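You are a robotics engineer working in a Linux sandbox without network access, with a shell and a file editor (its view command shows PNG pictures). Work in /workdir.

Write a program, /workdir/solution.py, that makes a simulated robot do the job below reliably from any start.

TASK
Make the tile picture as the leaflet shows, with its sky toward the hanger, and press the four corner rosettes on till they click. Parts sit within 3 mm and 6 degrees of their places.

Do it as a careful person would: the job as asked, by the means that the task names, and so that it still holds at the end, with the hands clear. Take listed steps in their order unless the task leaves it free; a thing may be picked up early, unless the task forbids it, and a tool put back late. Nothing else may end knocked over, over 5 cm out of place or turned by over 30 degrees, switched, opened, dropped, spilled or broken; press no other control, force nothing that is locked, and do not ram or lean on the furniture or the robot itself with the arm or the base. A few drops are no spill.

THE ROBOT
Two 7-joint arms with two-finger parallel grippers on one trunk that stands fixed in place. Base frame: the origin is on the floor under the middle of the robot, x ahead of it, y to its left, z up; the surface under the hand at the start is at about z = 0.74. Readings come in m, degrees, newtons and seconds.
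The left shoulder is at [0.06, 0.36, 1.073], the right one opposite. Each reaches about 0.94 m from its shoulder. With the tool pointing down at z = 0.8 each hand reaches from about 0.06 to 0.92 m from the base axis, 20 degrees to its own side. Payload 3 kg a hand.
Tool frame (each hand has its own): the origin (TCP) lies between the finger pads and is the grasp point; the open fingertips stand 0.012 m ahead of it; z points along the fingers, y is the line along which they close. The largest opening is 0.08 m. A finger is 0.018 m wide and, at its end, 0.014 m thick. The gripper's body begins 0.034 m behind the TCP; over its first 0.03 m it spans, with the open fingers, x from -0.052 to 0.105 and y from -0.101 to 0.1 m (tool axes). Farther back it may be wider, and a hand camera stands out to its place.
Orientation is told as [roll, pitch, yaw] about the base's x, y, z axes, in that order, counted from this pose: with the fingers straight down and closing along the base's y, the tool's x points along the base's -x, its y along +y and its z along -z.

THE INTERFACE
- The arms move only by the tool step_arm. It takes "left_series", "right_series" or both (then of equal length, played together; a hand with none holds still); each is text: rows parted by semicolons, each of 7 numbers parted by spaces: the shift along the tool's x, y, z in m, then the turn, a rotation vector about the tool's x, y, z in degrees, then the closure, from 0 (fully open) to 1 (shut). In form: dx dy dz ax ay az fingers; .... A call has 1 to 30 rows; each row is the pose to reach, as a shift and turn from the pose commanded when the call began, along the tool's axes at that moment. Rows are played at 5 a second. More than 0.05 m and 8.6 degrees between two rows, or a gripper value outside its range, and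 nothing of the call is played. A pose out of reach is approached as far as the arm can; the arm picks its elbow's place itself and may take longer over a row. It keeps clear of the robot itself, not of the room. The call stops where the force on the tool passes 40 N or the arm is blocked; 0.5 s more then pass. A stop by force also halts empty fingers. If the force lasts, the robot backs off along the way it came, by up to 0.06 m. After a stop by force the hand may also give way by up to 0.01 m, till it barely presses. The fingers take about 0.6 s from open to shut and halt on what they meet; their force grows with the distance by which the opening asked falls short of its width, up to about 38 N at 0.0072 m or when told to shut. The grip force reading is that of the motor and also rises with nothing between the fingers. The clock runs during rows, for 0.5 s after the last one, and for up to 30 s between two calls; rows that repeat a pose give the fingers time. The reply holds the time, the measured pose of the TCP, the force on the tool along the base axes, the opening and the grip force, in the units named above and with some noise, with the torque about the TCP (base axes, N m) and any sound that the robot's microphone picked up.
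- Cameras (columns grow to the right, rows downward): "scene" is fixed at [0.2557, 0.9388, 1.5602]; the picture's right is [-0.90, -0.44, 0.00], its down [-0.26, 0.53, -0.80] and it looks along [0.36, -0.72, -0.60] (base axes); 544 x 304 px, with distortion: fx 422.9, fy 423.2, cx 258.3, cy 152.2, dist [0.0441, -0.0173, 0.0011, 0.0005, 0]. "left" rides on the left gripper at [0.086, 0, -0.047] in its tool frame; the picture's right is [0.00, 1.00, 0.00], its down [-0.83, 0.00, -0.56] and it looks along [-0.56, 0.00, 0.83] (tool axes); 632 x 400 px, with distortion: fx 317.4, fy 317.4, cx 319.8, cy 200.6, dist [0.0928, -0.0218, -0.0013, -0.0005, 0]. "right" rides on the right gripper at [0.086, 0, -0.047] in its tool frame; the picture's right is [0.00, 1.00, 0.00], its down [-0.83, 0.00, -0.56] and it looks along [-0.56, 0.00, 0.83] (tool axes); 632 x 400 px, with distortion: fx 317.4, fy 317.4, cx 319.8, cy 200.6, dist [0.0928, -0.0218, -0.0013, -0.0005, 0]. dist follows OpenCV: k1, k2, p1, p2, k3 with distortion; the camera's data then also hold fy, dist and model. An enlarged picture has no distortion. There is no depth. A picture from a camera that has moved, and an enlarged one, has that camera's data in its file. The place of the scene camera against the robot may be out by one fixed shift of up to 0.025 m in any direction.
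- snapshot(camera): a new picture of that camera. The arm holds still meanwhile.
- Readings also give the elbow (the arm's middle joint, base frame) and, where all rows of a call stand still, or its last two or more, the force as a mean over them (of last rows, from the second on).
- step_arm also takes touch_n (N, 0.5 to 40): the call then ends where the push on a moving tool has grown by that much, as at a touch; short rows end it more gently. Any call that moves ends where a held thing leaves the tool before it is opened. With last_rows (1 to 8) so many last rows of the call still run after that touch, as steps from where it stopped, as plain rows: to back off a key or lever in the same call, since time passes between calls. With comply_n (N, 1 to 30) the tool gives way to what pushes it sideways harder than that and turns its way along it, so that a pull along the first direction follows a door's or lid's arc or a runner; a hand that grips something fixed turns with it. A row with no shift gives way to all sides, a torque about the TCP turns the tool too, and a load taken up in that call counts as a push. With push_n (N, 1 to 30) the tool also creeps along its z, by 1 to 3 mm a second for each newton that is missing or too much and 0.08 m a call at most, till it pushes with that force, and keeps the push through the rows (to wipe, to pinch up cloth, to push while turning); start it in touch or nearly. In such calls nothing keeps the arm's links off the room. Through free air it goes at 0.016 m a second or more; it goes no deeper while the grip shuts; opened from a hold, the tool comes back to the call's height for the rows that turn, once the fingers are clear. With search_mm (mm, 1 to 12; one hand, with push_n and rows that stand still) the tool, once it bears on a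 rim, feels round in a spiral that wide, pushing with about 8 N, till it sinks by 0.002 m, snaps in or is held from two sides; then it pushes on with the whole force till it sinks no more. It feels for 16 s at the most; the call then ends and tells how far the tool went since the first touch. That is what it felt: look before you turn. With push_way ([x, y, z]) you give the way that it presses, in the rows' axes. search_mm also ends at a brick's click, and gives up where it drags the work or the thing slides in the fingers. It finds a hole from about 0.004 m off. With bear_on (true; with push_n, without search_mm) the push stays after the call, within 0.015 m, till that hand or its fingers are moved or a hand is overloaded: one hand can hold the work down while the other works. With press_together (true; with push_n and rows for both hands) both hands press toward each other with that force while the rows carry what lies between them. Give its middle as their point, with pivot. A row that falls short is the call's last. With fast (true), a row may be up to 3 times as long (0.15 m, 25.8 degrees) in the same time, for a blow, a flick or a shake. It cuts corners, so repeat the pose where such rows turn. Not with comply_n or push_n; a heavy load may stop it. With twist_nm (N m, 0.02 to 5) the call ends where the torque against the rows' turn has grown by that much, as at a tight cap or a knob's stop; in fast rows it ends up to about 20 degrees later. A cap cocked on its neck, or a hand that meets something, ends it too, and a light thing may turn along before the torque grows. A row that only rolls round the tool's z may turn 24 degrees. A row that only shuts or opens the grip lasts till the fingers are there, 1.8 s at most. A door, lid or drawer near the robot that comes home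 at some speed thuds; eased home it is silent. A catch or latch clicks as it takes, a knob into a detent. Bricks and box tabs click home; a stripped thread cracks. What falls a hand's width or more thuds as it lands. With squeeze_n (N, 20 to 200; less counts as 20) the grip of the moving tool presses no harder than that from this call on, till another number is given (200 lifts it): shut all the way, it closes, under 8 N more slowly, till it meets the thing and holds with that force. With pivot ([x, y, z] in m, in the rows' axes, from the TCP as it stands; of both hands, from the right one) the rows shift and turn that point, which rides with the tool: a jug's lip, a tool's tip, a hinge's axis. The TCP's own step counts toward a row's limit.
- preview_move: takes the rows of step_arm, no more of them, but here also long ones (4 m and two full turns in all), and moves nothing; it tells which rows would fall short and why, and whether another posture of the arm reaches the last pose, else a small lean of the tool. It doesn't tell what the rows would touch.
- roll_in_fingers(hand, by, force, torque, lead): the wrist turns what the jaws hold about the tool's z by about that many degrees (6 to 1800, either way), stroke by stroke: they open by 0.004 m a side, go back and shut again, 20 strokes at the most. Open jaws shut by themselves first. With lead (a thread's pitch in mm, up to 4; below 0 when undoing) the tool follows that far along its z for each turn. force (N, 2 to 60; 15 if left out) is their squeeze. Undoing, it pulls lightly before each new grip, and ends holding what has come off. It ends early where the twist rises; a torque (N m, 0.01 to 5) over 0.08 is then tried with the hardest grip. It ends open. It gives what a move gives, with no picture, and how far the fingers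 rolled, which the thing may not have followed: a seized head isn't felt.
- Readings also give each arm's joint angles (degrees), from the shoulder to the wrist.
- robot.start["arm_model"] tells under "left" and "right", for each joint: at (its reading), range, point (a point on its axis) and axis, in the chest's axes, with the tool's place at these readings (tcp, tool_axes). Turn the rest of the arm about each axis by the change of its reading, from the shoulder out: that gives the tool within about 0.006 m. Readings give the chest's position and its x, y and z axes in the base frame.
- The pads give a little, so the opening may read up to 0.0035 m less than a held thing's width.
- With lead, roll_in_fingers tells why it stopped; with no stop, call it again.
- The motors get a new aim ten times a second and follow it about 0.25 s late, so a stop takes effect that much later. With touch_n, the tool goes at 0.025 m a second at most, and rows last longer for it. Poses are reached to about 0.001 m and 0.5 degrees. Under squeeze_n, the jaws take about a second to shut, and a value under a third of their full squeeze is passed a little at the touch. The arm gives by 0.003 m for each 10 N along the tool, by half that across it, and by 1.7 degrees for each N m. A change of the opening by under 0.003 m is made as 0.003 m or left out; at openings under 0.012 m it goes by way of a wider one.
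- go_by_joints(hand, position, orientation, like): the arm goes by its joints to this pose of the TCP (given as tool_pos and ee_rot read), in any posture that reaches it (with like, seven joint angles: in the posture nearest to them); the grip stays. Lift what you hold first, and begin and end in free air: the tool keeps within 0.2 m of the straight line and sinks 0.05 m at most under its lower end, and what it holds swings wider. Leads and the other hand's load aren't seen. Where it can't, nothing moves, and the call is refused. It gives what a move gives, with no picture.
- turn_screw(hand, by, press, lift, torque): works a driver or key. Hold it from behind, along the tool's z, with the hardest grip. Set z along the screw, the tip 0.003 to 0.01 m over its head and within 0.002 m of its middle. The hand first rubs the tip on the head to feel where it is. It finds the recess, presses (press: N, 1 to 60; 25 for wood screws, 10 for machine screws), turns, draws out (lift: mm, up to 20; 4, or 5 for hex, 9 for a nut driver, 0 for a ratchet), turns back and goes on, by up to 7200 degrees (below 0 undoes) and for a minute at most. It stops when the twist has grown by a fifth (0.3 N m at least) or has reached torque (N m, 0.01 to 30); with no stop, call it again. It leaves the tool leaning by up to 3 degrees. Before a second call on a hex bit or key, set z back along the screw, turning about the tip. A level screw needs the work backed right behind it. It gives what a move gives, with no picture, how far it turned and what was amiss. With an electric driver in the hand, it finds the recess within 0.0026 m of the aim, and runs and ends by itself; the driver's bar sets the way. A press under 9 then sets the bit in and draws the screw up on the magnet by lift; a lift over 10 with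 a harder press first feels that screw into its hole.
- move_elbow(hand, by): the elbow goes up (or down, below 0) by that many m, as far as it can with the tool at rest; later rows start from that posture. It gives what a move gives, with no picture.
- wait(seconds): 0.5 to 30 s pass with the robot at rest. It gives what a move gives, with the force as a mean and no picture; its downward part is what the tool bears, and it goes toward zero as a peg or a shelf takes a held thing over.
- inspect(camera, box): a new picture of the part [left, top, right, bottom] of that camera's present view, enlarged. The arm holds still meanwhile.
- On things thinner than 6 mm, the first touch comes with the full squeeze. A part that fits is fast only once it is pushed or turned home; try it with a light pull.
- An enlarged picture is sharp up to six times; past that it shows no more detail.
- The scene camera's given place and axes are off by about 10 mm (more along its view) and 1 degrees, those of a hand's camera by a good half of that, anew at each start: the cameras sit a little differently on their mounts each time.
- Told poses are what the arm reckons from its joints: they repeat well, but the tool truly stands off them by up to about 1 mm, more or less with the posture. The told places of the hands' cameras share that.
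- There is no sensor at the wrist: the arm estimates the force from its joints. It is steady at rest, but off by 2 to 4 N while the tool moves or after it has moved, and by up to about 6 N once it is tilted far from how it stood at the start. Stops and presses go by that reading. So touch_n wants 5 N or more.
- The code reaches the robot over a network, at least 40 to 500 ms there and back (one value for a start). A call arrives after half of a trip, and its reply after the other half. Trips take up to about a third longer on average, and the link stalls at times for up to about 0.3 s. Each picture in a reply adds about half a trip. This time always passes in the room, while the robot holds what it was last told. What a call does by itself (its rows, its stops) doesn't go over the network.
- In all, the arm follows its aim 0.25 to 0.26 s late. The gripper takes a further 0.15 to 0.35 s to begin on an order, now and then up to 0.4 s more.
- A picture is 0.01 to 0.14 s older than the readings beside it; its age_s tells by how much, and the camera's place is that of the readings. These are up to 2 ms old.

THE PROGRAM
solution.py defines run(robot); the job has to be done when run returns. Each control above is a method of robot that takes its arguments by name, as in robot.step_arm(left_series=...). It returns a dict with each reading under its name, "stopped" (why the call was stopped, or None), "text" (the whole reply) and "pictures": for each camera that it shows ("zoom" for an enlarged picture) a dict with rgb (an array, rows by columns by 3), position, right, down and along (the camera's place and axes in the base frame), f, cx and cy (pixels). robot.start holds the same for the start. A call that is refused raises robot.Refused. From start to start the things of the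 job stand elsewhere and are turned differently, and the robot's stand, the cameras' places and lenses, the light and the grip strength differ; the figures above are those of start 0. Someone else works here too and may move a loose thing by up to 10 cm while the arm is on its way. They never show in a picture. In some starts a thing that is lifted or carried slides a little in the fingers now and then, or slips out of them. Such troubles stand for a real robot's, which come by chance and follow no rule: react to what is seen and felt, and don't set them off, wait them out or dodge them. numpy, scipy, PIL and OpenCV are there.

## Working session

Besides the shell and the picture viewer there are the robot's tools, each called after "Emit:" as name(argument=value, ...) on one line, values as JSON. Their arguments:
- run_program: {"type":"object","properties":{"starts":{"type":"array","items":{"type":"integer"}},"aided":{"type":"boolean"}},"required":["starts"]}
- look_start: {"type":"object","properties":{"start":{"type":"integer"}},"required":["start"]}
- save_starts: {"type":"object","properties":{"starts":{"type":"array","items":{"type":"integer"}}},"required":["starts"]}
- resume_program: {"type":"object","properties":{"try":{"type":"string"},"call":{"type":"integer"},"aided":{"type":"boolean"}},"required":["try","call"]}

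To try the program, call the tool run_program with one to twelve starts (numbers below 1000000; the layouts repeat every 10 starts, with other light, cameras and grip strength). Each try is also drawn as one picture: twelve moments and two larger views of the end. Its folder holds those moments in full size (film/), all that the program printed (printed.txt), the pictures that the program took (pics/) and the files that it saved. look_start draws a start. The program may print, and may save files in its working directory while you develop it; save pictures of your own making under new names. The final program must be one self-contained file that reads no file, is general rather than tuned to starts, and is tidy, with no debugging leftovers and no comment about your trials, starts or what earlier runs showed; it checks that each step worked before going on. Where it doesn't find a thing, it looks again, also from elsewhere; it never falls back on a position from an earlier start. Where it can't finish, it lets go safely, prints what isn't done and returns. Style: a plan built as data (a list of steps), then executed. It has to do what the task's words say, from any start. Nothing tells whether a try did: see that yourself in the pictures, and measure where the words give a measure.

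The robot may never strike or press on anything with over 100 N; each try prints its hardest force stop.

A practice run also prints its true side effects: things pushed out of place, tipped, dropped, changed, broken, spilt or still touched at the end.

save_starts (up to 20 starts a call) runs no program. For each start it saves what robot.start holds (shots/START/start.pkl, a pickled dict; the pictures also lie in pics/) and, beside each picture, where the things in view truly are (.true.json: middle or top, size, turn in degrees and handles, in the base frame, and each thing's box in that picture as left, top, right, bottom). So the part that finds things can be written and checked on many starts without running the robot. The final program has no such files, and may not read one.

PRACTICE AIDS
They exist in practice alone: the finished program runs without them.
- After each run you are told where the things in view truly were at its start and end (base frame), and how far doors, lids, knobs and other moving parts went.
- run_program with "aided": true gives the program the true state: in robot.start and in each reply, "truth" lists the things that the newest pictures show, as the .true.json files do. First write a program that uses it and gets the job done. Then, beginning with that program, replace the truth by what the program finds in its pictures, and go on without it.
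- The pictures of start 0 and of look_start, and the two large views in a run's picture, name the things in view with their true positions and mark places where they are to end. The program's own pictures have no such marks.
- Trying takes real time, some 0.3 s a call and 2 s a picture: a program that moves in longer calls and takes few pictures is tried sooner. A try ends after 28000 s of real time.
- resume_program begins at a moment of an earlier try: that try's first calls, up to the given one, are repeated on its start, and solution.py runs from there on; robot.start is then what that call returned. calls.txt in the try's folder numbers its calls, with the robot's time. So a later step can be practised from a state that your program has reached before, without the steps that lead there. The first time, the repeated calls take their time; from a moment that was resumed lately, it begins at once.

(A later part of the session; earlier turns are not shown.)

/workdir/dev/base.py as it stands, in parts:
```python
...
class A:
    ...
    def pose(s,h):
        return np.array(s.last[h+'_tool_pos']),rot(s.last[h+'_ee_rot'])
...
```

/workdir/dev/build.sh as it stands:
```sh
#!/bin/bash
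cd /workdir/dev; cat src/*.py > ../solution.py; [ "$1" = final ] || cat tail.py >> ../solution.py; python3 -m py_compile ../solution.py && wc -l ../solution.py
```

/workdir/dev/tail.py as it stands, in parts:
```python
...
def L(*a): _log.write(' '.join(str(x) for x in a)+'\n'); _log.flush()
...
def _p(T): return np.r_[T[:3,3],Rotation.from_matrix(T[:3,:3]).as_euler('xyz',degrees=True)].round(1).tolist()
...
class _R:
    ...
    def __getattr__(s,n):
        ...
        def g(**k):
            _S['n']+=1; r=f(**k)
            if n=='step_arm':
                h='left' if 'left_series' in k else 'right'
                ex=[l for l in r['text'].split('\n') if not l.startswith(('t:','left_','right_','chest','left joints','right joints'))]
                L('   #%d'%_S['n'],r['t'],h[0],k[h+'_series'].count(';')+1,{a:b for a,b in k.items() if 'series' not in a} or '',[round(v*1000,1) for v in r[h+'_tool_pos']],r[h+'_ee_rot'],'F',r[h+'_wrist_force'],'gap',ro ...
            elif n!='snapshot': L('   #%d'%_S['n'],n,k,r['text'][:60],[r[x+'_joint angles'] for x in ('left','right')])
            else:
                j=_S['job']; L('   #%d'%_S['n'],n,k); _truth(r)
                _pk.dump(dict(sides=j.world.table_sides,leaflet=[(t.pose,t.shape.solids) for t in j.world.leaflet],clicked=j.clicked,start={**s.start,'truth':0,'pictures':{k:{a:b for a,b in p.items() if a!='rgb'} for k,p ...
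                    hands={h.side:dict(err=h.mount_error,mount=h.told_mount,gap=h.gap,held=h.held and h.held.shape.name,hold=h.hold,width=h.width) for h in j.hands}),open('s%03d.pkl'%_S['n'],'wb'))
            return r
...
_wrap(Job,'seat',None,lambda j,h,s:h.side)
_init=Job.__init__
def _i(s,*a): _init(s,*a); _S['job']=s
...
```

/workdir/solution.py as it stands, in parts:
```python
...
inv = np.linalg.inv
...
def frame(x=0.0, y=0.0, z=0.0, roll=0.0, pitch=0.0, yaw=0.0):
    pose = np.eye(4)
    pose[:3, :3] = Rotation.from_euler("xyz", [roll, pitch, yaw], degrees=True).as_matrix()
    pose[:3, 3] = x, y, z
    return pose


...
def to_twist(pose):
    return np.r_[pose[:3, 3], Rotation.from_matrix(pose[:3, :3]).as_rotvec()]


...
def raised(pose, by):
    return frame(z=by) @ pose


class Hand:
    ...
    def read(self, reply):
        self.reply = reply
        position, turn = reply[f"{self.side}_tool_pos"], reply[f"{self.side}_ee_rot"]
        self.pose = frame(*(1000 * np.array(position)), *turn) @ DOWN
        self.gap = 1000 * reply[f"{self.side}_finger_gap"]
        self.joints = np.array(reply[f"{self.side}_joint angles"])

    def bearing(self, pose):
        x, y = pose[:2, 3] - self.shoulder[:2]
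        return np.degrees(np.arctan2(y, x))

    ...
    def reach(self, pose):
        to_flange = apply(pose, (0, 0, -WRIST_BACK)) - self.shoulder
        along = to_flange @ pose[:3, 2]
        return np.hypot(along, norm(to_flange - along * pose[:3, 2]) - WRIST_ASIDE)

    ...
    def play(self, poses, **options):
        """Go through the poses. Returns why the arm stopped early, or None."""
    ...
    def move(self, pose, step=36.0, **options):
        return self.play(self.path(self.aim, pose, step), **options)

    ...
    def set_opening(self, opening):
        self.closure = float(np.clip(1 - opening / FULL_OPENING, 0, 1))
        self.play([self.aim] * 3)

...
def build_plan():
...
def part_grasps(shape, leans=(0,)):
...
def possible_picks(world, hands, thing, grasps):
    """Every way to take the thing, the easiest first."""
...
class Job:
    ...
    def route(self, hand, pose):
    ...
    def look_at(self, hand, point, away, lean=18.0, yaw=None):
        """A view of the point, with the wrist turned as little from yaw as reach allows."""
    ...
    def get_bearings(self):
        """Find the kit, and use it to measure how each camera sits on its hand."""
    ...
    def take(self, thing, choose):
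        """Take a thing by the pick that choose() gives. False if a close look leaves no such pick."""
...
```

Emit:
run_program(starts=[1,3,4,6,8,9], aided=true)

```text
start 1: the program ran to its end; ended at 749 s after 355 calls; force stops 0; side effects: none; picture: runs/014_start1/film.png
truly, at the start (base frame, m): backing board middle [0.753, -0.077, 0.751], turned -22.0 degrees; sun tile middle [0.869, 0.105, 0.745], turned -141.0 degrees; palm tile middle [0.579, 0.097, 0.745], turned -73.0 degrees; cloud tile middle [0.693, 0.149, 0.745], turned 134.0 degrees; boat tile middle [0.718, 0.253, 0.745], turned 157.0 degrees; trunk tile middle [0.782, 0.075, 0.745], turned -4.0 degrees; hut tile middle [0.558, -0.019, 0.745], turned 156.0 degrees; long frame rail middle [0.585, -0.154, 0.749], turned 102.0 degrees; long frame rail middle [0.644, -0.39, 0.749], turned -70.0 degrees; short frame rail middle [0.9, -0.446, 0.749], turned -168.0 degrees; short frame rail middle [0.744, -0.281, 0.749], turned -3.0 degrees; corner rosette middle [0.597, 0.346, 0.756], turned 90.0 degrees; corner rosette middle [0.728, 0.433, 0.756], turned -22.0 degrees; corner rosette middle [0.903, 0.257, 0.756], turned -33.0 degrees; corner rosette middle [0.582, 0.224, 0.756], turned 172.0 degrees
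truly, at the end (base frame, m): backing board middle [0.718, -0.077, 0.751], turned -66.0 degrees; sun tile middle [0.71, -0.026, 0.756], turned -66.0 degrees; palm tile middle [0.73, -0.07, 0.756], turned -66.0 degrees; cloud tile middle [0.75, -0.115, 0.756], turned -66.0 degrees; boat tile middle [0.666, -0.046, 0.756], turned -66.0 degrees; trunk tile middle [0.686, -0.09, 0.756], turned -66.0 degrees; hut tile middle [0.706, -0.134, 0.756], turned -66.0 degrees; long frame rail middle [0.655, -0.105, 0.762], turned 114.0 degrees; short frame rail middle [0.741, -0.156, 0.762], turned -156.0 degrees; short frame rail middle [0.674, -0.006, 0.762], turned 24.0 degrees; corner rosette middle [0.688, -0.181, 0.769], turned -155.0 degrees; corner rosette middle [0.62, -0.03, 0.769], turned -155.0 degrees; corner rosette middle [0.796, -0.133, 0.769], turned 24.0 degrees
The picture is made and its rosettes have clicked.
real 1079 s, cpu 134 s left: []

start 3: the program ran to its end; ended at 935 s after 393 calls; force stops 0; side effects: none; picture: runs/014_start3/film.png
truly, at the start (base frame, m): backing board middle [0.776, -0.19, 0.751], turned -91.0 degrees; sun tile middle [0.824, 0.134, 0.745], turned 117.0 degrees; palm tile middle [0.872, 0.238, 0.745], turned -126.0 degrees; cloud tile middle [0.671, 0.332, 0.745], turned -158.0 degrees; boat tile middle [0.657, 0.073, 0.745], turned -163.0 degrees; trunk tile middle [0.753, 0.232, 0.745], turned 165.0 degrees; hut tile middle [0.677, -0.022, 0.745], turned -71.0 degrees; long frame rail middle [0.618, -0.469, 0.749], turned -60.0 degrees; long frame rail middle [0.598, -0.179, 0.749], turned -71.0 degrees; short frame rail middle [0.624, -0.297, 0.749], turned 23.0 degrees; short frame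 rail middle [0.799, -0.411, 0.749], turned -138.0 degrees; corner rosette middle [0.738, 0.099, 0.756], turned 175.0 degrees; corner rosette middle [0.67, 0.195, 0.756], turned -59.0 degrees; corner rosette middle [0.653, 0.255, 0.756], turned -67.0 degrees; corner rosette middle [0.589, -0.053, 0.756], turned 9.0 degrees
truly, at the end (base frame, m): backing board middle [0.754, -0.199, 0.751], turned -76.0 degrees; sun tile middle [0.755, -0.148, 0.756], turned -76.0 degrees; palm tile middle [0.767, -0.195, 0.756], turned -76.0 degrees; cloud tile middle [0.779, -0.241, 0.756], turned -76.0 degrees; boat tile middle [0.708, -0.16, 0.756], turned -76.0 degrees; trunk tile middle [0.72, -0.206, 0.756], turned -76.0 degrees; hut tile middle [0.732, -0.253, 0.756], turned -76.0 degrees; long frame rail middle [0.688, -0.215, 0.762], turned 104.0 degrees; long frame rail middle [0.799, -0.188, 0.762], turned -76.0 degrees; short frame rail middle [0.723, -0.122, 0.762], turned 14.0 degrees; short frame rail middle [0.763, -0.281, 0.762], turned -166.0 degrees; corner rosette middle [0.82, -0.268, 0.769], turned 13.0 degrees; corner rosette middle [0.666, -0.135, 0.769], turned 103.0 degrees; corner rosette middle [0.706, -0.296, 0.769], turned 14.0 degrees; corner rosette middle [0.78, -0.106, 0.769], turned 14.0 degrees
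sun tile: the sun tile left the fingers
cloud tile: the cloud tile is not where it was
The picture is made and its rosettes have clicked.
real 1265 s, cpu 138 s left: []

start 4: the program ran to its end; ended at 830 s after 349 calls; force stops 0; side effects: none; picture: runs/014_start4/film.png
truly, at the start (base frame, m): backing board middle [0.728, -0.172, 0.751], turned 92.0 degrees; sun tile middle [0.835, 0.139, 0.745], turned -41.0 degrees; palm tile middle [0.747, 0.037, 0.745], turned -32.0 degrees; cloud tile middle [0.784, 0.272, 0.745], turned 46.0 degrees; boat tile middle [0.613, 0.003, 0.745], turned 48.0 degrees; trunk tile middle [0.61, 0.111, 0.745], turned 2.0 degrees; hut tile middle [0.722, 0.371, 0.745], turned -152.0 degrees; long frame rail middle [0.689, -0.373, 0.749], turned -32.0 degrees; long frame rail middle [0.577, -0.187, 0.749], turned -69.0 degrees; short frame rail middle [0.855, -0.396, 0.749], turned 168.0 degrees; short frame rail middle [0.784, -0.507, 0.749], turned -158.0 degrees; corner rosette middle [0.913, 0.142, 0.756], turned 66.0 degrees; corner rosette middle [0.89, -0.103, 0.756], turned -127.0 degrees; corner rosette middle [0.653, 0.26, 0.756], turned -39.0 degrees; corner rosette middle [0.626, 0.184, 0.756], turned -9.0 degrees
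truly, at the end (base frame, m): backing board middle [0.706, -0.172, 0.751], turned 93.0 degrees; sun tile middle [0.695, -0.221, 0.756], turned 93.0 degrees; palm tile middle [0.693, -0.174, 0.756], turned 93.0 degrees; cloud tile middle [0.69, -0.125, 0.756], turned 93.0 degrees; boat tile middle [0.743, -0.219, 0.756], turned 93.0 degrees; trunk tile middle [0.741, -0.171, 0.756], turned 93.0 degrees; hut tile middle [0.739, -0.123, 0.756], turned 93.0 degrees; long frame rail middle [0.659, -0.174, 0.762], turned 93.0 degrees; long frame rail middle [0.774, -0.169, 0.762], turned -88.0 degrees; short frame rail middle [0.713, -0.09, 0.762], turned 2.0 degrees; short frame rail middle [0.721, -0.253, 0.762], turned -177.0 degrees; corner rosette middle [0.772, -0.085, 0.769], turned -86.0 degrees; corner rosette middle [0.78, -0.251, 0.769], turned -177.0 degrees; corner rosette middle [0.654, -0.091, 0.769], turned -177.0 degrees; corner rosette middle [0.663, -0.257, 0.769], turned -177.0 degrees
The picture is made and its rosettes have clicked.
real 1102 s, cpu 109 s left: []

start 6: the program ran to its end; ended at 1190 s after 373 calls; force stops 0; side effects: none; picture: runs/014_start6/film.png
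truly, at the start (base frame, m): backing board middle [0.807, -0.113, 0.751], turned -137.0 degrees; sun tile middle [0.685, 0.337, 0.745], turned 28.0 degrees; palm tile middle [0.767, 0.294, 0.745], turned -69.0 degrees; cloud tile middle [0.852, 0.065, 0.745], turned 165.0 degrees; boat tile middle [0.767, 0.389, 0.745], turned 46.0 degrees; trunk tile middle [0.623, 0.05, 0.745], turned -137.0 degrees; hut tile middle [0.575, 0.151, 0.745], turned 40.0 degrees; long frame rail middle [0.618, -0.148, 0.749], turned 61.0 degrees; long frame rail middle [0.767, -0.447, 0.749], turned 120.0 degrees; short frame rail middle [0.792, -0.304, 0.749], turned -178.0 degrees; short frame rail middle [0.589, -0.296, 0.749], turned -158.0 degrees; corner rosette middle [0.657, 0.165, 0.756], turned 160.0 degrees; corner rosette middle [0.794, 0.219, 0.756], turned 88.0 degrees; corner rosette middle [0.896, 0.385, 0.756], turned -146.0 degrees; corner rosette middle [0.804, 0.161, 0.756], turned -12.0 degrees
truly, at the end (base frame, m): backing board middle [0.702, -0.158, 0.751], turned -139.0 degrees; palm tile middle [0.711, -0.168, 0.756], turned -139.0 degrees; cloud tile middle [0.674, -0.199, 0.756], turned -139.0 degrees; trunk tile middle [0.68, -0.131, 0.756], turned -139.0 degrees; hut tile middle [0.643, -0.162, 0.756], turned -140.0 degrees; long frame rail middle [0.619, -0.319, 0.752], turned 34.0 degrees; long frame rail middle [0.732, -0.193, 0.762], turned -139.0 degrees; short frame rail middle [0.792, -0.304, 0.749], turned -178.0 degrees; short frame rail middle [0.589, -0.296, 0.749], turned -158.0 degrees; corner rosette middle [0.657, 0.165, 0.756], turned 160.0 degrees; corner rosette middle [0.794, 0.219, 0.756], turned 88.0 degrees; corner rosette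 middle [0.896, 0.385, 0.756], turned -146.0 degrees; corner rosette middle [0.804, 0.161, 0.756], turned -12.0 degrees
cloud tile: the cloud tile is not where it was
boat tile: the boat tile left the fingers
bottom rail: the long rail left the fingers
bottom rail: no long rail was found
bottom rail: no long rail was found
bottom rail: no long rail was found
bottom rail: no long rail was found
bottom rail: the long rail is not where it was
bottom rail: the long rail is not where it was
bottom rail: the long rail is not where it was
Not done: bottom rail, left rail, right rail, top left rosette, top right rosette, bottom left rosette, bottom right rosette.
real 1627 s, cpu 446 s left: ['bottom rail', 'left rail', 'right rail', 'top left rosette', 'top right rosette', 'bottom left rosette', 'bottom right rosette']

start 8: the program ran to its end; ended at 739 s after 335 calls; force stops 0; side effects: none; picture: runs/014_start8/film.png
truly, at the start (base frame, m): backing board middle [0.705, 0.056, 0.751], turned 55.0 degrees; sun tile middle [0.545, 0.239, 0.745], turned -94.0 degrees; palm tile middle [0.893, 0.338, 0.745], turned -117.0 degrees; cloud tile middle [0.735, 0.239, 0.745], turned 14.0 degrees; boat tile middle [0.667, 0.397, 0.745], turned -106.0 degrees; trunk tile middle [0.619, 0.495, 0.745], turned -136.0 degrees; hut tile middle [0.616, 0.313, 0.745], turned -91.0 degrees; long frame rail middle [0.612, -0.297, 0.749], turned 92.0 degrees; long frame rail middle [0.792, -0.22, 0.749], turned 153.0 degrees; short frame rail middle [0.782, -0.328, 0.749], turned 69.0 degrees; short frame rail middle [0.756, -0.115, 0.749], turned 28.0 degrees; corner rosette middle [0.928, 0.425, 0.756], turned -118.0 degrees; corner rosette middle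 [0.747, 0.321, 0.756], turned -173.0 degrees; corner rosette middle [0.864, 0.013, 0.756], turned -4.0 degrees; corner rosette middle [0.832, 0.441, 0.756], turned 23.0 degrees
truly, at the end (base frame, m): backing board middle [0.678, 0.075, 0.751], turned 59.0 degrees; sun tile middle [0.642, 0.04, 0.756], turned 59.0 degrees; palm tile middle [0.666, 0.081, 0.756], turned 59.0 degrees; cloud tile middle [0.691, 0.123, 0.756], turned 59.0 degrees; boat tile middle [0.683, 0.015, 0.756], turned 59.0 degrees; trunk tile middle [0.708, 0.056, 0.756], turned 59.0 degrees; hut tile middle [0.733, 0.098, 0.756], turned 59.0 degrees; long frame rail middle [0.639, 0.099, 0.762], turned 59.0 degrees; long frame rail middle [0.737, 0.04, 0.762], turned -121.0 degrees; short frame rail middle [0.646, -0.001, 0.762], turned 150.0 degrees; short frame rail middle [0.73, 0.14, 0.762], turned -31.0 degrees; corner rosette middle [0.781, 0.11, 0.769], turned 150.0 degrees; corner rosette middle [0.595, 0.028, 0.769], turned 60.0 degrees; corner rosette middle [0.696, -0.032, 0.769], turned -121.0 degrees; corner rosette middle [0.68, 0.171, 0.769], turned 150.0 degrees
sun tile: the board is not where it was
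The picture is made and its rosettes have clicked.
real 1078 s, cpu 116 s left: []

start 9: the program ran to its end; ended at 694 s after 331 calls; force stops 0; side effects: none; picture: runs/014_start9/film.png
truly, at the start (base frame, m): backing board middle [0.746, -0.04, 0.751], turned -90.0 degrees; sun tile middle [0.714, 0.11, 0.745], turned -2.0 degrees; palm tile middle [0.759, 0.494, 0.745], turned 136.0 degrees; cloud tile middle [0.597, -0.106, 0.745], turned -58.0 degrees; boat tile middle [0.716, 0.215, 0.745], turned -1.0 degrees; trunk tile middle [0.579, 0.335, 0.745], turned 123.0 degrees; hut tile middle [0.592, 0.048, 0.745], turned 61.0 degrees; long frame rail middle [0.603, -0.25, 0.749], turned -120.0 degrees; long frame rail middle [0.741, -0.248, 0.749], turned 152.0 degrees; short frame rail middle [0.744, -0.169, 0.749], turned 173.0 degrees; short frame rail middle [0.602, -0.381, 0.749], turned -154.0 degrees; corner rosette middle [0.823, 0.161, 0.756], turned -94.0 degrees; corner rosette middle [0.861, 0.281, 0.756], turned 83.0 degrees; corner rosette middle [0.578, 0.205, 0.756], turned 13.0 degrees; corner rosette middle [0.651, 0.323, 0.756], turned 104.0 degrees
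truly, at the end (base frame, m): backing board middle [0.714, -0.062, 0.751], turned -75.0 degrees; sun tile middle [0.714, -0.012, 0.756], turned -75.0 degrees; palm tile middle [0.727, -0.058, 0.756], turned -75.0 degrees; cloud tile middle [0.739, -0.104, 0.756], turned -75.0 degrees; boat tile middle [0.668, -0.024, 0.756], turned -75.0 degrees; trunk tile middle [0.68, -0.071, 0.756], turned -75.0 degrees; hut tile middle [0.693, -0.117, 0.756], turned -75.0 degrees; long frame rail middle [0.759, -0.05, 0.762], turned -75.0 degrees; long frame rail middle [0.648, -0.08, 0.762], turned 105.0 degrees; short frame rail middle [0.725, -0.145, 0.762], turned -164.0 degrees; short frame rail middle [0.682, 0.014, 0.762], turned 15.0 degrees; corner rosette middle [0.625, -0.001, 0.769], turned 106.0 degrees; corner rosette middle [0.669, -0.161, 0.769], turned -165.0 degrees; corner rosette middle [0.782, -0.13, 0.769], turned -74.0 degrees; corner rosette middle [0.739, 0.03, 0.769], turned -165.0 degrees
The picture is made and its rosettes have clicked.
real 988 s, cpu 124 s left: []
```

```bash
cd /workdir/runs; for d in 014_start3 014_start6; do echo == $d; grep -n -B4 -A7 "left the fingers" $d/log.txt | grep -v take_stock | sed 's/J \[[^]]*\]//' | cut -c1-330; done; echo; grep -h measure_hold 014_*/log.txt | awk '{print}' | python3 -c "
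import sys,re
for l in sys.stdin:
    v=eval(l[l.index('(')+1:l.rindex(')')])
    if max(abs(x) for x in v[0])>2.4 or v[1]<0.7: print(v)
"; grep -c "> seat" 014_*/log.txt; grep -c "heard: snap" 014_*/log.txt
```

```text
== 014_start3
57-   #46 146.0 l 3  [824.3, 134.8, 754.8] [-0.4, -7.9, -62.8] F [0.4, -0.5, 1.9] gap 47.1  
58-< take ('sun tile', 'left', [0.8, -0.0, 15.0, 0.0, -8.0, 180.0], 47.1) 1.8s
59-> set_down [605.0, 156.8, 739.9, 0.0, 0.0, 120.0]
60-   #47 148.5 l 17  [710.5, 146.8, 796.7] [-0.1, -8.1, -61.1] F [-0.4, 1.3, -0.4] gap 31.7  ['stopped in row 9 (left hand): the held thing left the tool; the commanded pose is now the measured one']
61:!! TROUBLE set_down the sun tile left the fingers
62-   #48 152.3 l 15  [693.9, 150.3, 1053.8] [0.2, 18.0, -0.1] F [-0.3, 0.4, -0.5] gap 79.6  
63-   #49 snapshot {'camera': 'left'}
64-  TRUTH {'name': 'sun tile', 'centre': [0.758, 0.15, 0.745], 'yaw': 143.0, 'tilt': 0, 'foot_top_z': [0.74, 0.75]}
65-   #50 155.7 l 11  [674.7, 419.9, 1053.8] [0.0, 18.1, 0.1] F [0.6, -0.2, 0.3] gap 79.6  
66-   #51 snapshot {'camera': 'left'}
67-   #52 158.2 l 7  [619.6, 530.6, 1030.3] [-0.3, 0.2, -0.2] F [-0.6, 0.0, 0.0] gap 79.6  
68-   #53 161.8 r 14  [696.2, -151.0, 1054.5] [0.2, 18.2, 0.0] F [-0.2, 1.3, -1.8] gap 80.0  
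== 014_start6
243-   #153 400.2 l 3  [766.4, 388.1, 755.3] [-0.1, 0.1, -43.7] F [0.1, -0.1, 0.9] gap 47.3  
244-< take ('boat tile', 'left', [-0.0, -0.5, 15.6, 0.0, -0.0, -90.0], 47.300000000000004) 1.5s
245-> set_down [725.0, 22.4, 740.1, 0.0, 0.0, 90.0]
246-   #154 402.1 l 20  [761.6, 349.0, 794.8] [0.2, 0.0, -39.0] F [-0.2, 0.1, -0.2] gap 31.5  ['stopped in row 6 (left hand): the held thing left the tool; the commanded pose is now the measured one']
247:!! TROUBLE set_down the boat tile left the fingers
248-   #155 406.0 l 15  [695.8, 151.2, 1053.5] [-0.1, 17.8, 0.1] F [0.9, 0.4, 0.3] gap 80.1  
249-   #156 snapshot {'camera': 'left'}
250-  TRUTH {'name': 'boat tile', 'centre': [0.765, 0.382, 0.745], 'yaw': 48.0, 'tilt': 0, 'foot_top_z': [0.74, 0.75]}
251-   #157 409.7 l 11  [676.6, 421.0, 1053.6] [-0.1, 17.9, -0.1] F [0.0, 0.4, 0.1] gap 80.1  
252-   #158 snapshot {'camera': 'left'}
253-   #159 412.6 l 7  [620.2, 530.2, 1030.7] [0.0, 0.0, -0.2] F [0.3, -0.4, 0.4] gap 80.1  
254-   #160 416.3 r 14  [695.2, -149.3, 1055.1] [-0.1, 18.0, 0.1] F [1.3, 0.0, 1.1] gap 80.1  
--
410-   #242 603.8 r 3  [635.1, -352.0, 761.6] [-0.1, 0.0, 30.0] F [0.1, -0.1, 1.9] gap 22.7  
411-< take ('long rail', 'right', [-0.2, -1.5, 22.1, 0.0, -0.0, 0.0], 22.700000000000003) 0.5s
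412-> seat right
413-   #243 605.8 r 17  [637.5, -333.5, 803.9] [-0.1, 0.0, 30.4] F [-1.3, -0.4, 0.9] gap 0.0  ['stopped in row 6 (right hand): the held thing left the tool; the commanded pose is now the measured one']
414:!! TROUBLE seat the long rail left the fingers
415-   #244 609.7 r 15  [695.6, -148.1, 1054.4] [0.0, 18.0, 0.2] F [-0.9, -0.7, 0.6] gap 80.1  
416-   #245 snapshot {'camera': 'right'}
417-  TRUTH {'name': 'long frame rail', 'centre': [0.619, -0.319, 0.752], 'yaw': 34.0, 'tilt': 90, 'foot_top_z': [0.74, 0.763]}
418-   #246 613.4 r 11  [675.7, -419.3, 1054.5] [0.1, 18.0, 0.2] F [-0.6, 1.4, 1.1] gap 80.1  
419-   #247 snapshot {'camera': 'right'}
420-   #248 616.3 r 7  [619.4, -530.2, 1030.4] [0.0, -0.1, 0.1] F [-0.7, 0.2, 1.4] gap 80.1  
421-   #249 620.0 l 14  [696.7, 150.3, 1053.1] [-0.1, 18.1, 0.0] F [0.7, 0.7, -0.8] gap 80.1  

([0.21, -0.11, 0.13, 0.0, 0.01, 0.17], 0.62)
([0.43, -0.15, -0.64, 0.02, -0.04, 0.08], 0.57)
([-0.13, -0.34, 0.97, 0.0, 0.0, 0.13], 0.65)
([-2.1, 0.13, 3.37, 0.0, -0.03, 0.08], 0.7)
([-0.92, 0.13, 3.78, 0.05, -0.02, -0.04], 0.82)
([0.86, 0.33, 3.53, 0.06, 3.65, -0.04], 0.87)
([0.66, 0.2, 0.01, 0.01, -0.0, 0.02], 0.5)
([0.07, 0.4, 1.02, -0.04, 0.01, 0.33], 0.65)
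([0.18, 0.43, 1.07, -0.09, -3.94, 0.03], 0.71)
([0.23, 0.53, 0.93, -0.04, -0.01, -8.86], 0.72)
([0.24, 0.76, 0.88, -0.15, -0.02, -11.22], 0.79)
014_start1/log.txt:14
014_start3/log.txt:14
014_start4/log.txt:14
014_start6/log.txt:8
014_start8/log.txt:14
014_start9/log.txt:14
014_start1/log.txt:4
014_start3/log.txt:4
014_start4/log.txt:4
014_start6/log.txt:0
014_start8/log.txt:4
014_start9/log.txt:4
```

View /workdir/runs/014_start6/film.png

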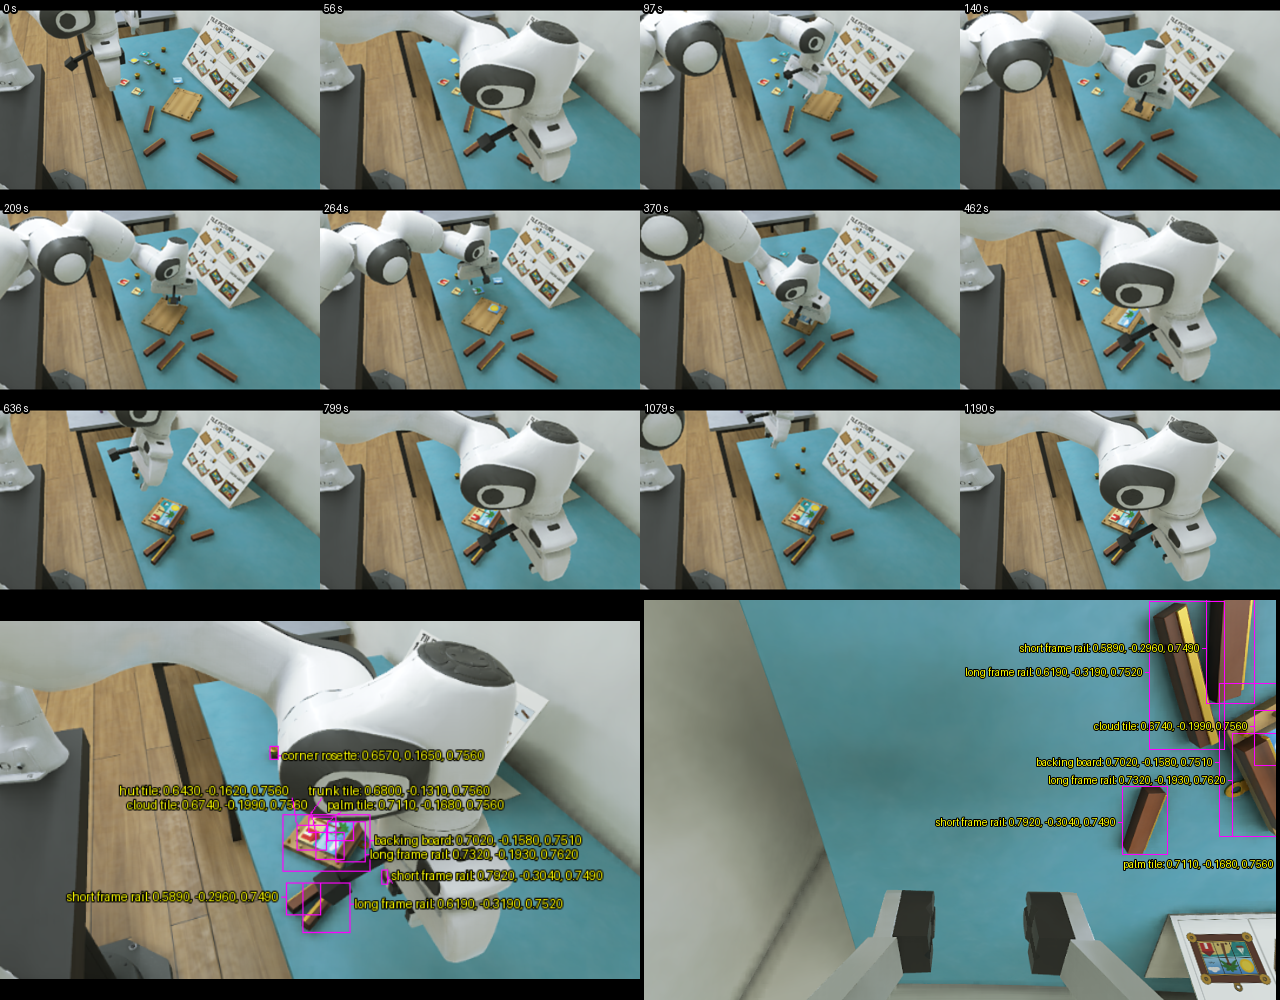

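```bash
cd /workdir/dev; export OMP_NUM_THREADS=1 OPENBLAS_NUM_THREADS=1
python3 - <<'E'
s=open('tail.py').read()
s=s.replace("_pk.dump(dict(sides=","_pk.dump(dict(truth=r.get('truth'),note=_S.get('note'),sides=")
s=s.replace("_init=Job.__init__",'''def _drop(h,poses,k):
    """dev: open the fingers at row k while moving"""
    if k>16: h.play(poses[:k-12]); poses=poses[k-12:]; k=12
    part=poses[:k+3]; part+= [part[-1]]*(k+3-len(part))
    rows=[np.r_[t[:3]/1000,np.degrees(t[3:]),1.0 if i<k-1 else 1-(h.width+14)/80] for i,t in enumerate(to_twist(inv(h.aim)@p) for p in part)]
    h.read(h.robot.step_arm(**{h.side+'_series':';'.join(' '.join('%.5f'%v for v in r) for r in rows)})); h.aim=h.pose
    L('DROP',h.held.shape.name,'row',k,'of',len(poses),_p(h.pose)); h.gap=0.0; h.closure=1-(h.width+14)/80
_init=Job.__init__''')
open('tail.py','w').write(s)
E
cat > t_drop.py <<'E'
def run(robot):
    j=Job(_R(robot),build_plan()); j.get_bearings(); w=j.world
    rng=np.random.default_rng(int(abs(w.board.pose[0,3])*1000)); parts=list(w.loose); rng.shuffle(parts)
    for part in parts:
        try:
            first=lambda:next(iter(possible_picks(w,j.hands,part,part_grasps(part.shape))),None)
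            if not j.take(part,first): continue
            h=j.holder
            goal=h.pose.copy(); goal[:2,3]=w.board.pose[:2,3]+rng.uniform(-60,60,2); goal[2,3]+=40; goal=goal@frame(yaw=rng.uniform(-40,40))
            while h.reach(goal)>705: goal[:2,3]+=0.01*(h.shoulder[:2]-goal[:2,3])
            poses=j.route(h,goal); _drop(h,poses,int(rng.integers(4,len(poses)+1)))
            at=h.pose[:3,3].copy(); at[2]=w.table; h.held=None; w.loose.remove(part); h.closure=0.0
            h.move(raised(h.aim,60)); facing=h.bearing(h.pose)
            for turn in (0,-70,70):
                _S['note']=(part.shape.name,turn); j.look_at(h,at,250,12,facing+turn); _S['note']=None
        except Trouble as e:
            L('TROUBLE',e)
            for h in j.hands: h.held=None; h.set_opening(80); h.move(raised(h.aim,40))
E
./build.sh; cat t_drop.py >> ../solution.py
```

```text
1849 ../solution.py
```

Emit:
run_program(starts=[10,12,13,15,17,19], aided=true)

```text
start 10: the program ran to its end; ended at 471 s after 198 calls; force stops 0; side effects: none; picture: runs/015_start10/film.png
truly, at the start (base frame, m): backing board middle [0.718, -0.069, 0.751], turned 85.0 degrees; sun tile middle [0.865, 0.121, 0.745], turned -25.0 degrees; palm tile middle [0.702, 0.337, 0.745], turned -150.0 degrees; cloud tile middle [0.848, 0.269, 0.745], turned 88.0 degrees; boat tile middle [0.76, 0.082, 0.745], turned 179.0 degrees; trunk tile middle [0.799, 0.398, 0.745], turned 105.0 degrees; hut tile middle [0.699, 0.196, 0.745], turned -26.0 degrees; long frame rail middle [0.695, -0.288, 0.749], turned 93.0 degrees; long frame rail middle [0.602, -0.39, 0.749], turned -47.0 degrees; short frame rail middle [0.762, -0.315, 0.749], turned 81.0 degrees; short frame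 rail middle [0.846, -0.319, 0.749], turned -49.0 degrees; corner rosette middle [0.766, 0.249, 0.756], turned -117.0 degrees; corner rosette middle [0.582, -0.012, 0.756], turned -156.0 degrees; corner rosette middle [0.599, 0.275, 0.756], turned 87.0 degrees; corner rosette middle [0.857, -0.106, 0.756], turned -123.0 degrees
truly, at the end (base frame, m): backing board middle [0.718, -0.069, 0.751], turned 85.0 degrees; sun tile middle [0.865, 0.121, 0.745], turned -25.0 degrees; palm tile middle [0.701, 0.338, 0.745], turned -150.0 degrees; trunk tile middle [0.801, 0.399, 0.745], turned 109.0 degrees; hut tile middle [0.694, 0.062, 0.745], turned -12.0 degrees; long frame rail middle [0.689, -0.236, 0.749], turned 111.0 degrees; long frame rail middle [0.607, -0.375, 0.749], turned -47.0 degrees; short frame rail middle [0.687, -0.141, 0.767], turned 47.0 degrees; short frame rail middle [0.78, -0.098, 0.762], turned -45.0 degrees; corner rosette middle [0.671, -0.088, 0.769], turned 180.0 degrees; corner rosette middle [0.626, 0.114, 0.753], turned -121.0 degrees; corner rosette middle [0.857, -0.106, 0.756], turned -123.0 degrees

start 12: the program ran to its end; ended at 497 s after 212 calls; force stops 0; side effects: none; picture: runs/015_start12/film.png
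truly, at the start (base frame, m): backing board middle [0.812, -0.152, 0.751], turned -90.0 degrees; sun tile middle [0.667, -0.432, 0.745], turned 132.0 degrees; palm tile middle [0.844, 0.161, 0.745], turned -98.0 degrees; cloud tile middle [0.696, 0.238, 0.745], turned 91.0 degrees; boat tile middle [0.626, 0.02, 0.745], turned -162.0 degrees; trunk tile middle [0.683, -0.059, 0.745], turned -168.0 degrees; hut tile middle [0.835, 0.043, 0.745], turned -88.0 degrees; long frame rail middle [0.59, -0.289, 0.749], turned 120.0 degrees; long frame rail middle [0.764, -0.495, 0.749], turned -98.0 degrees; short frame rail middle [0.581, -0.453, 0.749], turned 103.0 degrees; short frame rail middle [0.715, -0.626, 0.749], turned 154.0 degrees; corner rosette middle [0.76, 0.009, 0.756], turned -1.0 degrees; corner rosette middle [0.741, 0.166, 0.756], turned 160.0 degrees; corner rosette middle [0.631, 0.102, 0.756], turned 173.0 degrees; corner rosette middle [0.629, 0.209, 0.756], turned 133.0 degrees
truly, at the end (base frame, m): backing board middle [0.812, -0.152, 0.751], turned -90.0 degrees; sun tile middle [0.738, -0.28, 0.756], turned 119.0 degrees; palm tile middle [0.844, 0.161, 0.745], turned -98.0 degrees; cloud tile middle [0.697, 0.237, 0.745], turned 91.0 degrees; boat tile middle [0.663, -0.133, 0.745], turned 169.0 degrees; trunk tile middle [0.726, -0.181, 0.757], turned 174.0 degrees; hut tile middle [0.835, 0.043, 0.745], turned -88.0 degrees; long frame rail middle [0.701, -0.102, 0.752], turned 85.0 degrees; long frame rail middle [0.766, -0.414, 0.749], turned -90.0 degrees; short frame rail middle [0.613, -0.417, 0.749], turned 102.0 degrees; short frame rail middle [0.741, -0.308, 0.749], turned 161.0 degrees; corner rosette middle [0.754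, -0.005, 0.756], turned 1.0 degrees; corner rosette middle [0.728, 0.027, 0.756], turned 150.0 degrees; corner rosette middle [0.77, -0.077, 0.768], turned -180.0 degrees; corner rosette middle [0.64, 0.15, 0.756], turned 136.0 degrees; leaflet middle [1.056, -0.13, 0.873], turned -86.0 degrees

start 13: the program ran to its end; ended at 565 s after 220 calls; force stops 0; side effects: none; picture: runs/015_start13/film.png
truly, at the start (base frame, m): backing board middle [0.776, -0.19, 0.751], turned -91.0 degrees; sun tile middle [0.824, 0.134, 0.745], turned 117.0 degrees; palm tile middle [0.872, 0.238, 0.745], turned -126.0 degrees; cloud tile middle [0.671, 0.332, 0.745], turned -158.0 degrees; boat tile middle [0.657, 0.073, 0.745], turned -163.0 degrees; trunk tile middle [0.753, 0.232, 0.745], turned 165.0 degrees; hut tile middle [0.677, -0.022, 0.745], turned -71.0 degrees; long frame rail middle [0.618, -0.469, 0.749], turned -60.0 degrees; long frame rail middle [0.598, -0.179, 0.749], turned -71.0 degrees; short frame rail middle [0.624, -0.297, 0.749], turned 23.0 degrees; short frame rail middle [0.799, -0.411, 0.749], turned -138.0 degrees; corner rosette middle [0.738, 0.099, 0.756], turned 175.0 degrees; corner rosette middle [0.67, 0.195, 0.756], turned -59.0 degrees; corner rosette middle [0.653, 0.255, 0.756], turned -67.0 degrees; corner rosette middle [0.589, -0.053, 0.756], turned 9.0 degrees
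truly, at the end (base frame, m): backing board middle [0.776, -0.19, 0.751], turned -91.0 degrees; sun tile middle [0.698, -0.073, 0.752], turned 116.0 degrees; palm tile middle [0.872, 0.238, 0.745], turned -126.0 degrees; cloud tile middle [0.666, -0.135, 0.745], turned 165.0 degrees; boat tile middle [0.7, -0.092, 0.77], turned -161.0 degrees; trunk tile middle [0.725, 0.047, 0.745], turned 166.0 degrees; hut tile middle [0.658, -0.071, 0.754], turned -24.0 degrees; long frame rail middle [0.796, -0.193, 0.761], turned -96.0 degrees; long frame rail middle [0.787, -0.093, 0.761], turned 33.0 degrees; short frame rail middle [0.715, -0.246, 0.762], turned 8.0 degrees; short frame rail middle [0.802, -0.133, 0.778], turned -169.0 degrees; corner rosette middle [0.674, 0.038, 0.753], turned -101.0 degrees; corner rosette middle [0.672, 0.16, 0.756], turned -61.0 degrees; corner rosette middle [0.655, 0.215, 0.756], turned -70.0 degrees; corner rosette middle [0.618, -0.06, 0.753], turned 5.0 degrees; leaflet middle [1.037, -0.146, 0.873], turned -89.0 degrees

start 15: the program ran to its end; ended at 379 s after 161 calls; force stops 0; side effects: none; picture: runs/015_start15/film.png
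truly, at the start (base frame, m): backing board middle [0.698, -0.056, 0.751], turned 172.0 degrees; sun tile middle [0.932, 0.336, 0.745], turned -4.0 degrees; palm tile middle [0.711, 0.385, 0.745], turned -92.0 degrees; cloud tile middle [0.764, 0.208, 0.745], turned 96.0 degrees; boat tile middle [0.794, 0.352, 0.745], turned 126.0 degrees; trunk tile middle [0.651, 0.474, 0.745], turned 63.0 degrees; hut tile middle [0.854, 0.453, 0.745], turned -65.0 degrees; long frame rail middle [0.615, -0.354, 0.749], turned 79.0 degrees; long frame rail middle [0.544, 0.042, 0.749], turned -83.0 degrees; short frame rail middle [0.833, -0.343, 0.749], turned 75.0 degrees; short frame rail middle [0.546, -0.253, 0.749], turned -94.0 degrees; corner rosette middle [0.623, 0.097, 0.756], turned 35.0 degrees; corner rosette middle [0.788, 0.099, 0.756], turned 8.0 degrees; corner rosette middle [0.592, 0.323, 0.756], turned 20.0 degrees; corner rosette middle [0.851, 0.045, 0.756], turned 114.0 degrees
truly, at the end (base frame, m): backing board middle [0.698, -0.056, 0.751], turned 172.0 degrees; sun tile middle [0.932, 0.336, 0.745], turned -4.0 degrees; palm tile middle [0.661, 0.004, 0.762], turned -86.0 degrees; cloud tile middle [0.854, 0.251, 0.745], turned 98.0 degrees; boat tile middle [0.734, 0.029, 0.774], turned 98.0 degrees; trunk tile middle [0.674, 0.057, 0.745], turned 85.0 degrees; hut tile middle [0.772, 0.048, 0.745], turned -80.0 degrees; long frame rail middle [0.717, -0.064, 0.762], turned 97.0 degrees; long frame rail middle [0.544, 0.042, 0.749], turned -83.0 degrees; short frame rail middle [0.833, -0.343, 0.749], turned 75.0 degrees; short frame rail middle [0.546, -0.253, 0.749], turned -94.0 degrees; corner rosette middle [0.733, 0.051, 0.756],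 turned -38.0 degrees; corner rosette middle [0.645, -0.051, 0.767], turned 34.0 degrees; corner rosette middle [0.619, 0.238, 0.756], turned 12.0 degrees; corner rosette middle [0.851, 0.045, 0.756], turned 114.0 degrees; leaflet middle [1.077, 0.013, 0.873], turned -99.0 degrees

start 17: the program ran to its end; ended at 449 s after 214 calls; force stops 0; side effects: none; picture: runs/015_start17/film.png
truly, at the start (base frame, m): backing board middle [0.798, -0.11, 0.751], turned 41.0 degrees; sun tile middle [0.614, -0.04, 0.745], turned -9.0 degrees; palm tile middle [0.651, 0.272, 0.745], turned 21.0 degrees; cloud tile middle [0.571, 0.273, 0.745], turned 165.0 degrees; boat tile middle [0.654, 0.106, 0.745], turned -81.0 degrees; trunk tile middle [0.724, 0.445, 0.745], turned -119.0 degrees; hut tile middle [0.803, 0.29, 0.745], turned -24.0 degrees; long frame rail middle [0.611, -0.211, 0.749], turned 75.0 degrees; long frame rail middle [0.634, -0.372, 0.749], turned 47.0 degrees; short frame rail middle [0.835, -0.282, 0.749], turned 168.0 degrees; short frame rail middle [0.863, -0.422, 0.749], turned -154.0 degrees; corner rosette middle [0.681, 0.352, 0.756], turned -64.0 degrees; corner rosette middle [0.782, 0.1, 0.756], turned 32.0 degrees; corner rosette middle [0.8, 0.205, 0.756], turned 151.0 degrees; corner rosette middle [0.903, 0.21, 0.756], turned -136.0 degrees
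truly, at the end (base frame, m): backing board middle [0.838, -0.065, 0.751], turned 42.0 degrees; sun tile middle [0.619, -0.041, 0.745], turned -10.0 degrees; palm tile middle [0.71, 0.059, 0.751], turned -1.0 degrees; cloud tile middle [0.579, 0.256, 0.745], turned 163.0 degrees; boat tile middle [0.67, 0.031, 0.745], turned -81.0 degrees; trunk tile middle [0.741, -0.035, 0.745], turned -58.0 degrees; hut tile middle [0.67, -0.061, 0.745], turned -9.0 degrees; long frame rail middle [0.776, -0.143, 0.77], turned 60.0 degrees; long frame rail middle [0.847, -0.069, 0.774], turned 60.0 degrees; short frame rail middle [0.805, -0.109, 0.762], turned 131.0 degrees; short frame rail middle [0.835, -0.245, 0.749], turned -135.0 degrees; corner rosette middle [0.661, -0.116, 0.756], turned -81.0 degrees; corner rosette middle [0.793, 0.188, 0.756], turned 32.0 degrees; corner rosette middle [0.756, 0.034, 0.756], turned 127.0 degrees; corner rosette middle [0.903, 0.21, 0.756], turned -136.0 degrees

start 19: the program ran to its end; ended at 469 s after 222 calls; force stops 0; side effects: none; picture: runs/015_start19/film.png
truly, at the start (base frame, m): backing board middle [0.746, -0.04, 0.751], turned -90.0 degrees; sun tile middle [0.714, 0.11, 0.745], turned -2.0 degrees; palm tile middle [0.759, 0.494, 0.745], turned 136.0 degrees; cloud tile middle [0.597, -0.106, 0.745], turned -58.0 degrees; boat tile middle [0.716, 0.215, 0.745], turned -1.0 degrees; trunk tile middle [0.579, 0.335, 0.745], turned 123.0 degrees; hut tile middle [0.592, 0.048, 0.745], turned 61.0 degrees; long frame rail middle [0.603, -0.25, 0.749], turned -120.0 degrees; long frame rail middle [0.741, -0.248, 0.749], turned 152.0 degrees; short frame rail middle [0.744, -0.169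, 0.749], turned 173.0 degrees; short frame rail middle [0.602, -0.381, 0.749], turned -154.0 degrees; corner rosette middle [0.823, 0.161, 0.756], turned -94.0 degrees; corner rosette middle [0.861, 0.281, 0.756], turned 83.0 degrees; corner rosette middle [0.578, 0.205, 0.756], turned 13.0 degrees; corner rosette middle [0.651, 0.323, 0.756], turned 104.0 degrees; leaflet middle [0.951, -0.139, 0.873], turned -90.0 degrees
truly, at the end (base frame, m): backing board middle [0.746, -0.04, 0.751], turned -90.0 degrees; sun tile middle [0.699, -0.041, 0.764], turned 7.0 degrees; palm tile middle [0.756, 0.247, 0.745], turned 137.0 degrees; cloud tile middle [0.764, 0.069, 0.755], turned -62.0 degrees; boat tile middle [0.718, 0.183, 0.745], turned -4.0 degrees; trunk tile middle [0.61, 0.271, 0.745], turned 118.0 degrees; hut tile middle [0.731, -0.045, 0.756], turned 95.0 degrees; long frame rail middle [0.623, -0.203, 0.749], turned -120.0 degrees; long frame rail middle [0.754, -0.29, 0.752], turned 163.0 degrees; short frame rail middle [0.757, -0.025, 0.771], turned 97.0 degrees; short frame rail middle [0.778, -0.016, 0.762], turned -81.0 degrees; corner rosette middle [0.707, 0.011, 0.764], turned 156.0 degrees; corner rosette middle [0.861, 0.281, 0.756], turned 83.0 degrees; corner rosette middle [0.61, 0.168, 0.756], turned 7.0 degrees; corner rosette middle [0.735, 0.031, 0.771], turned 96.0 degrees; leaflet middle [0.951, -0.139, 0.873], turned -90.0 degrees
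```

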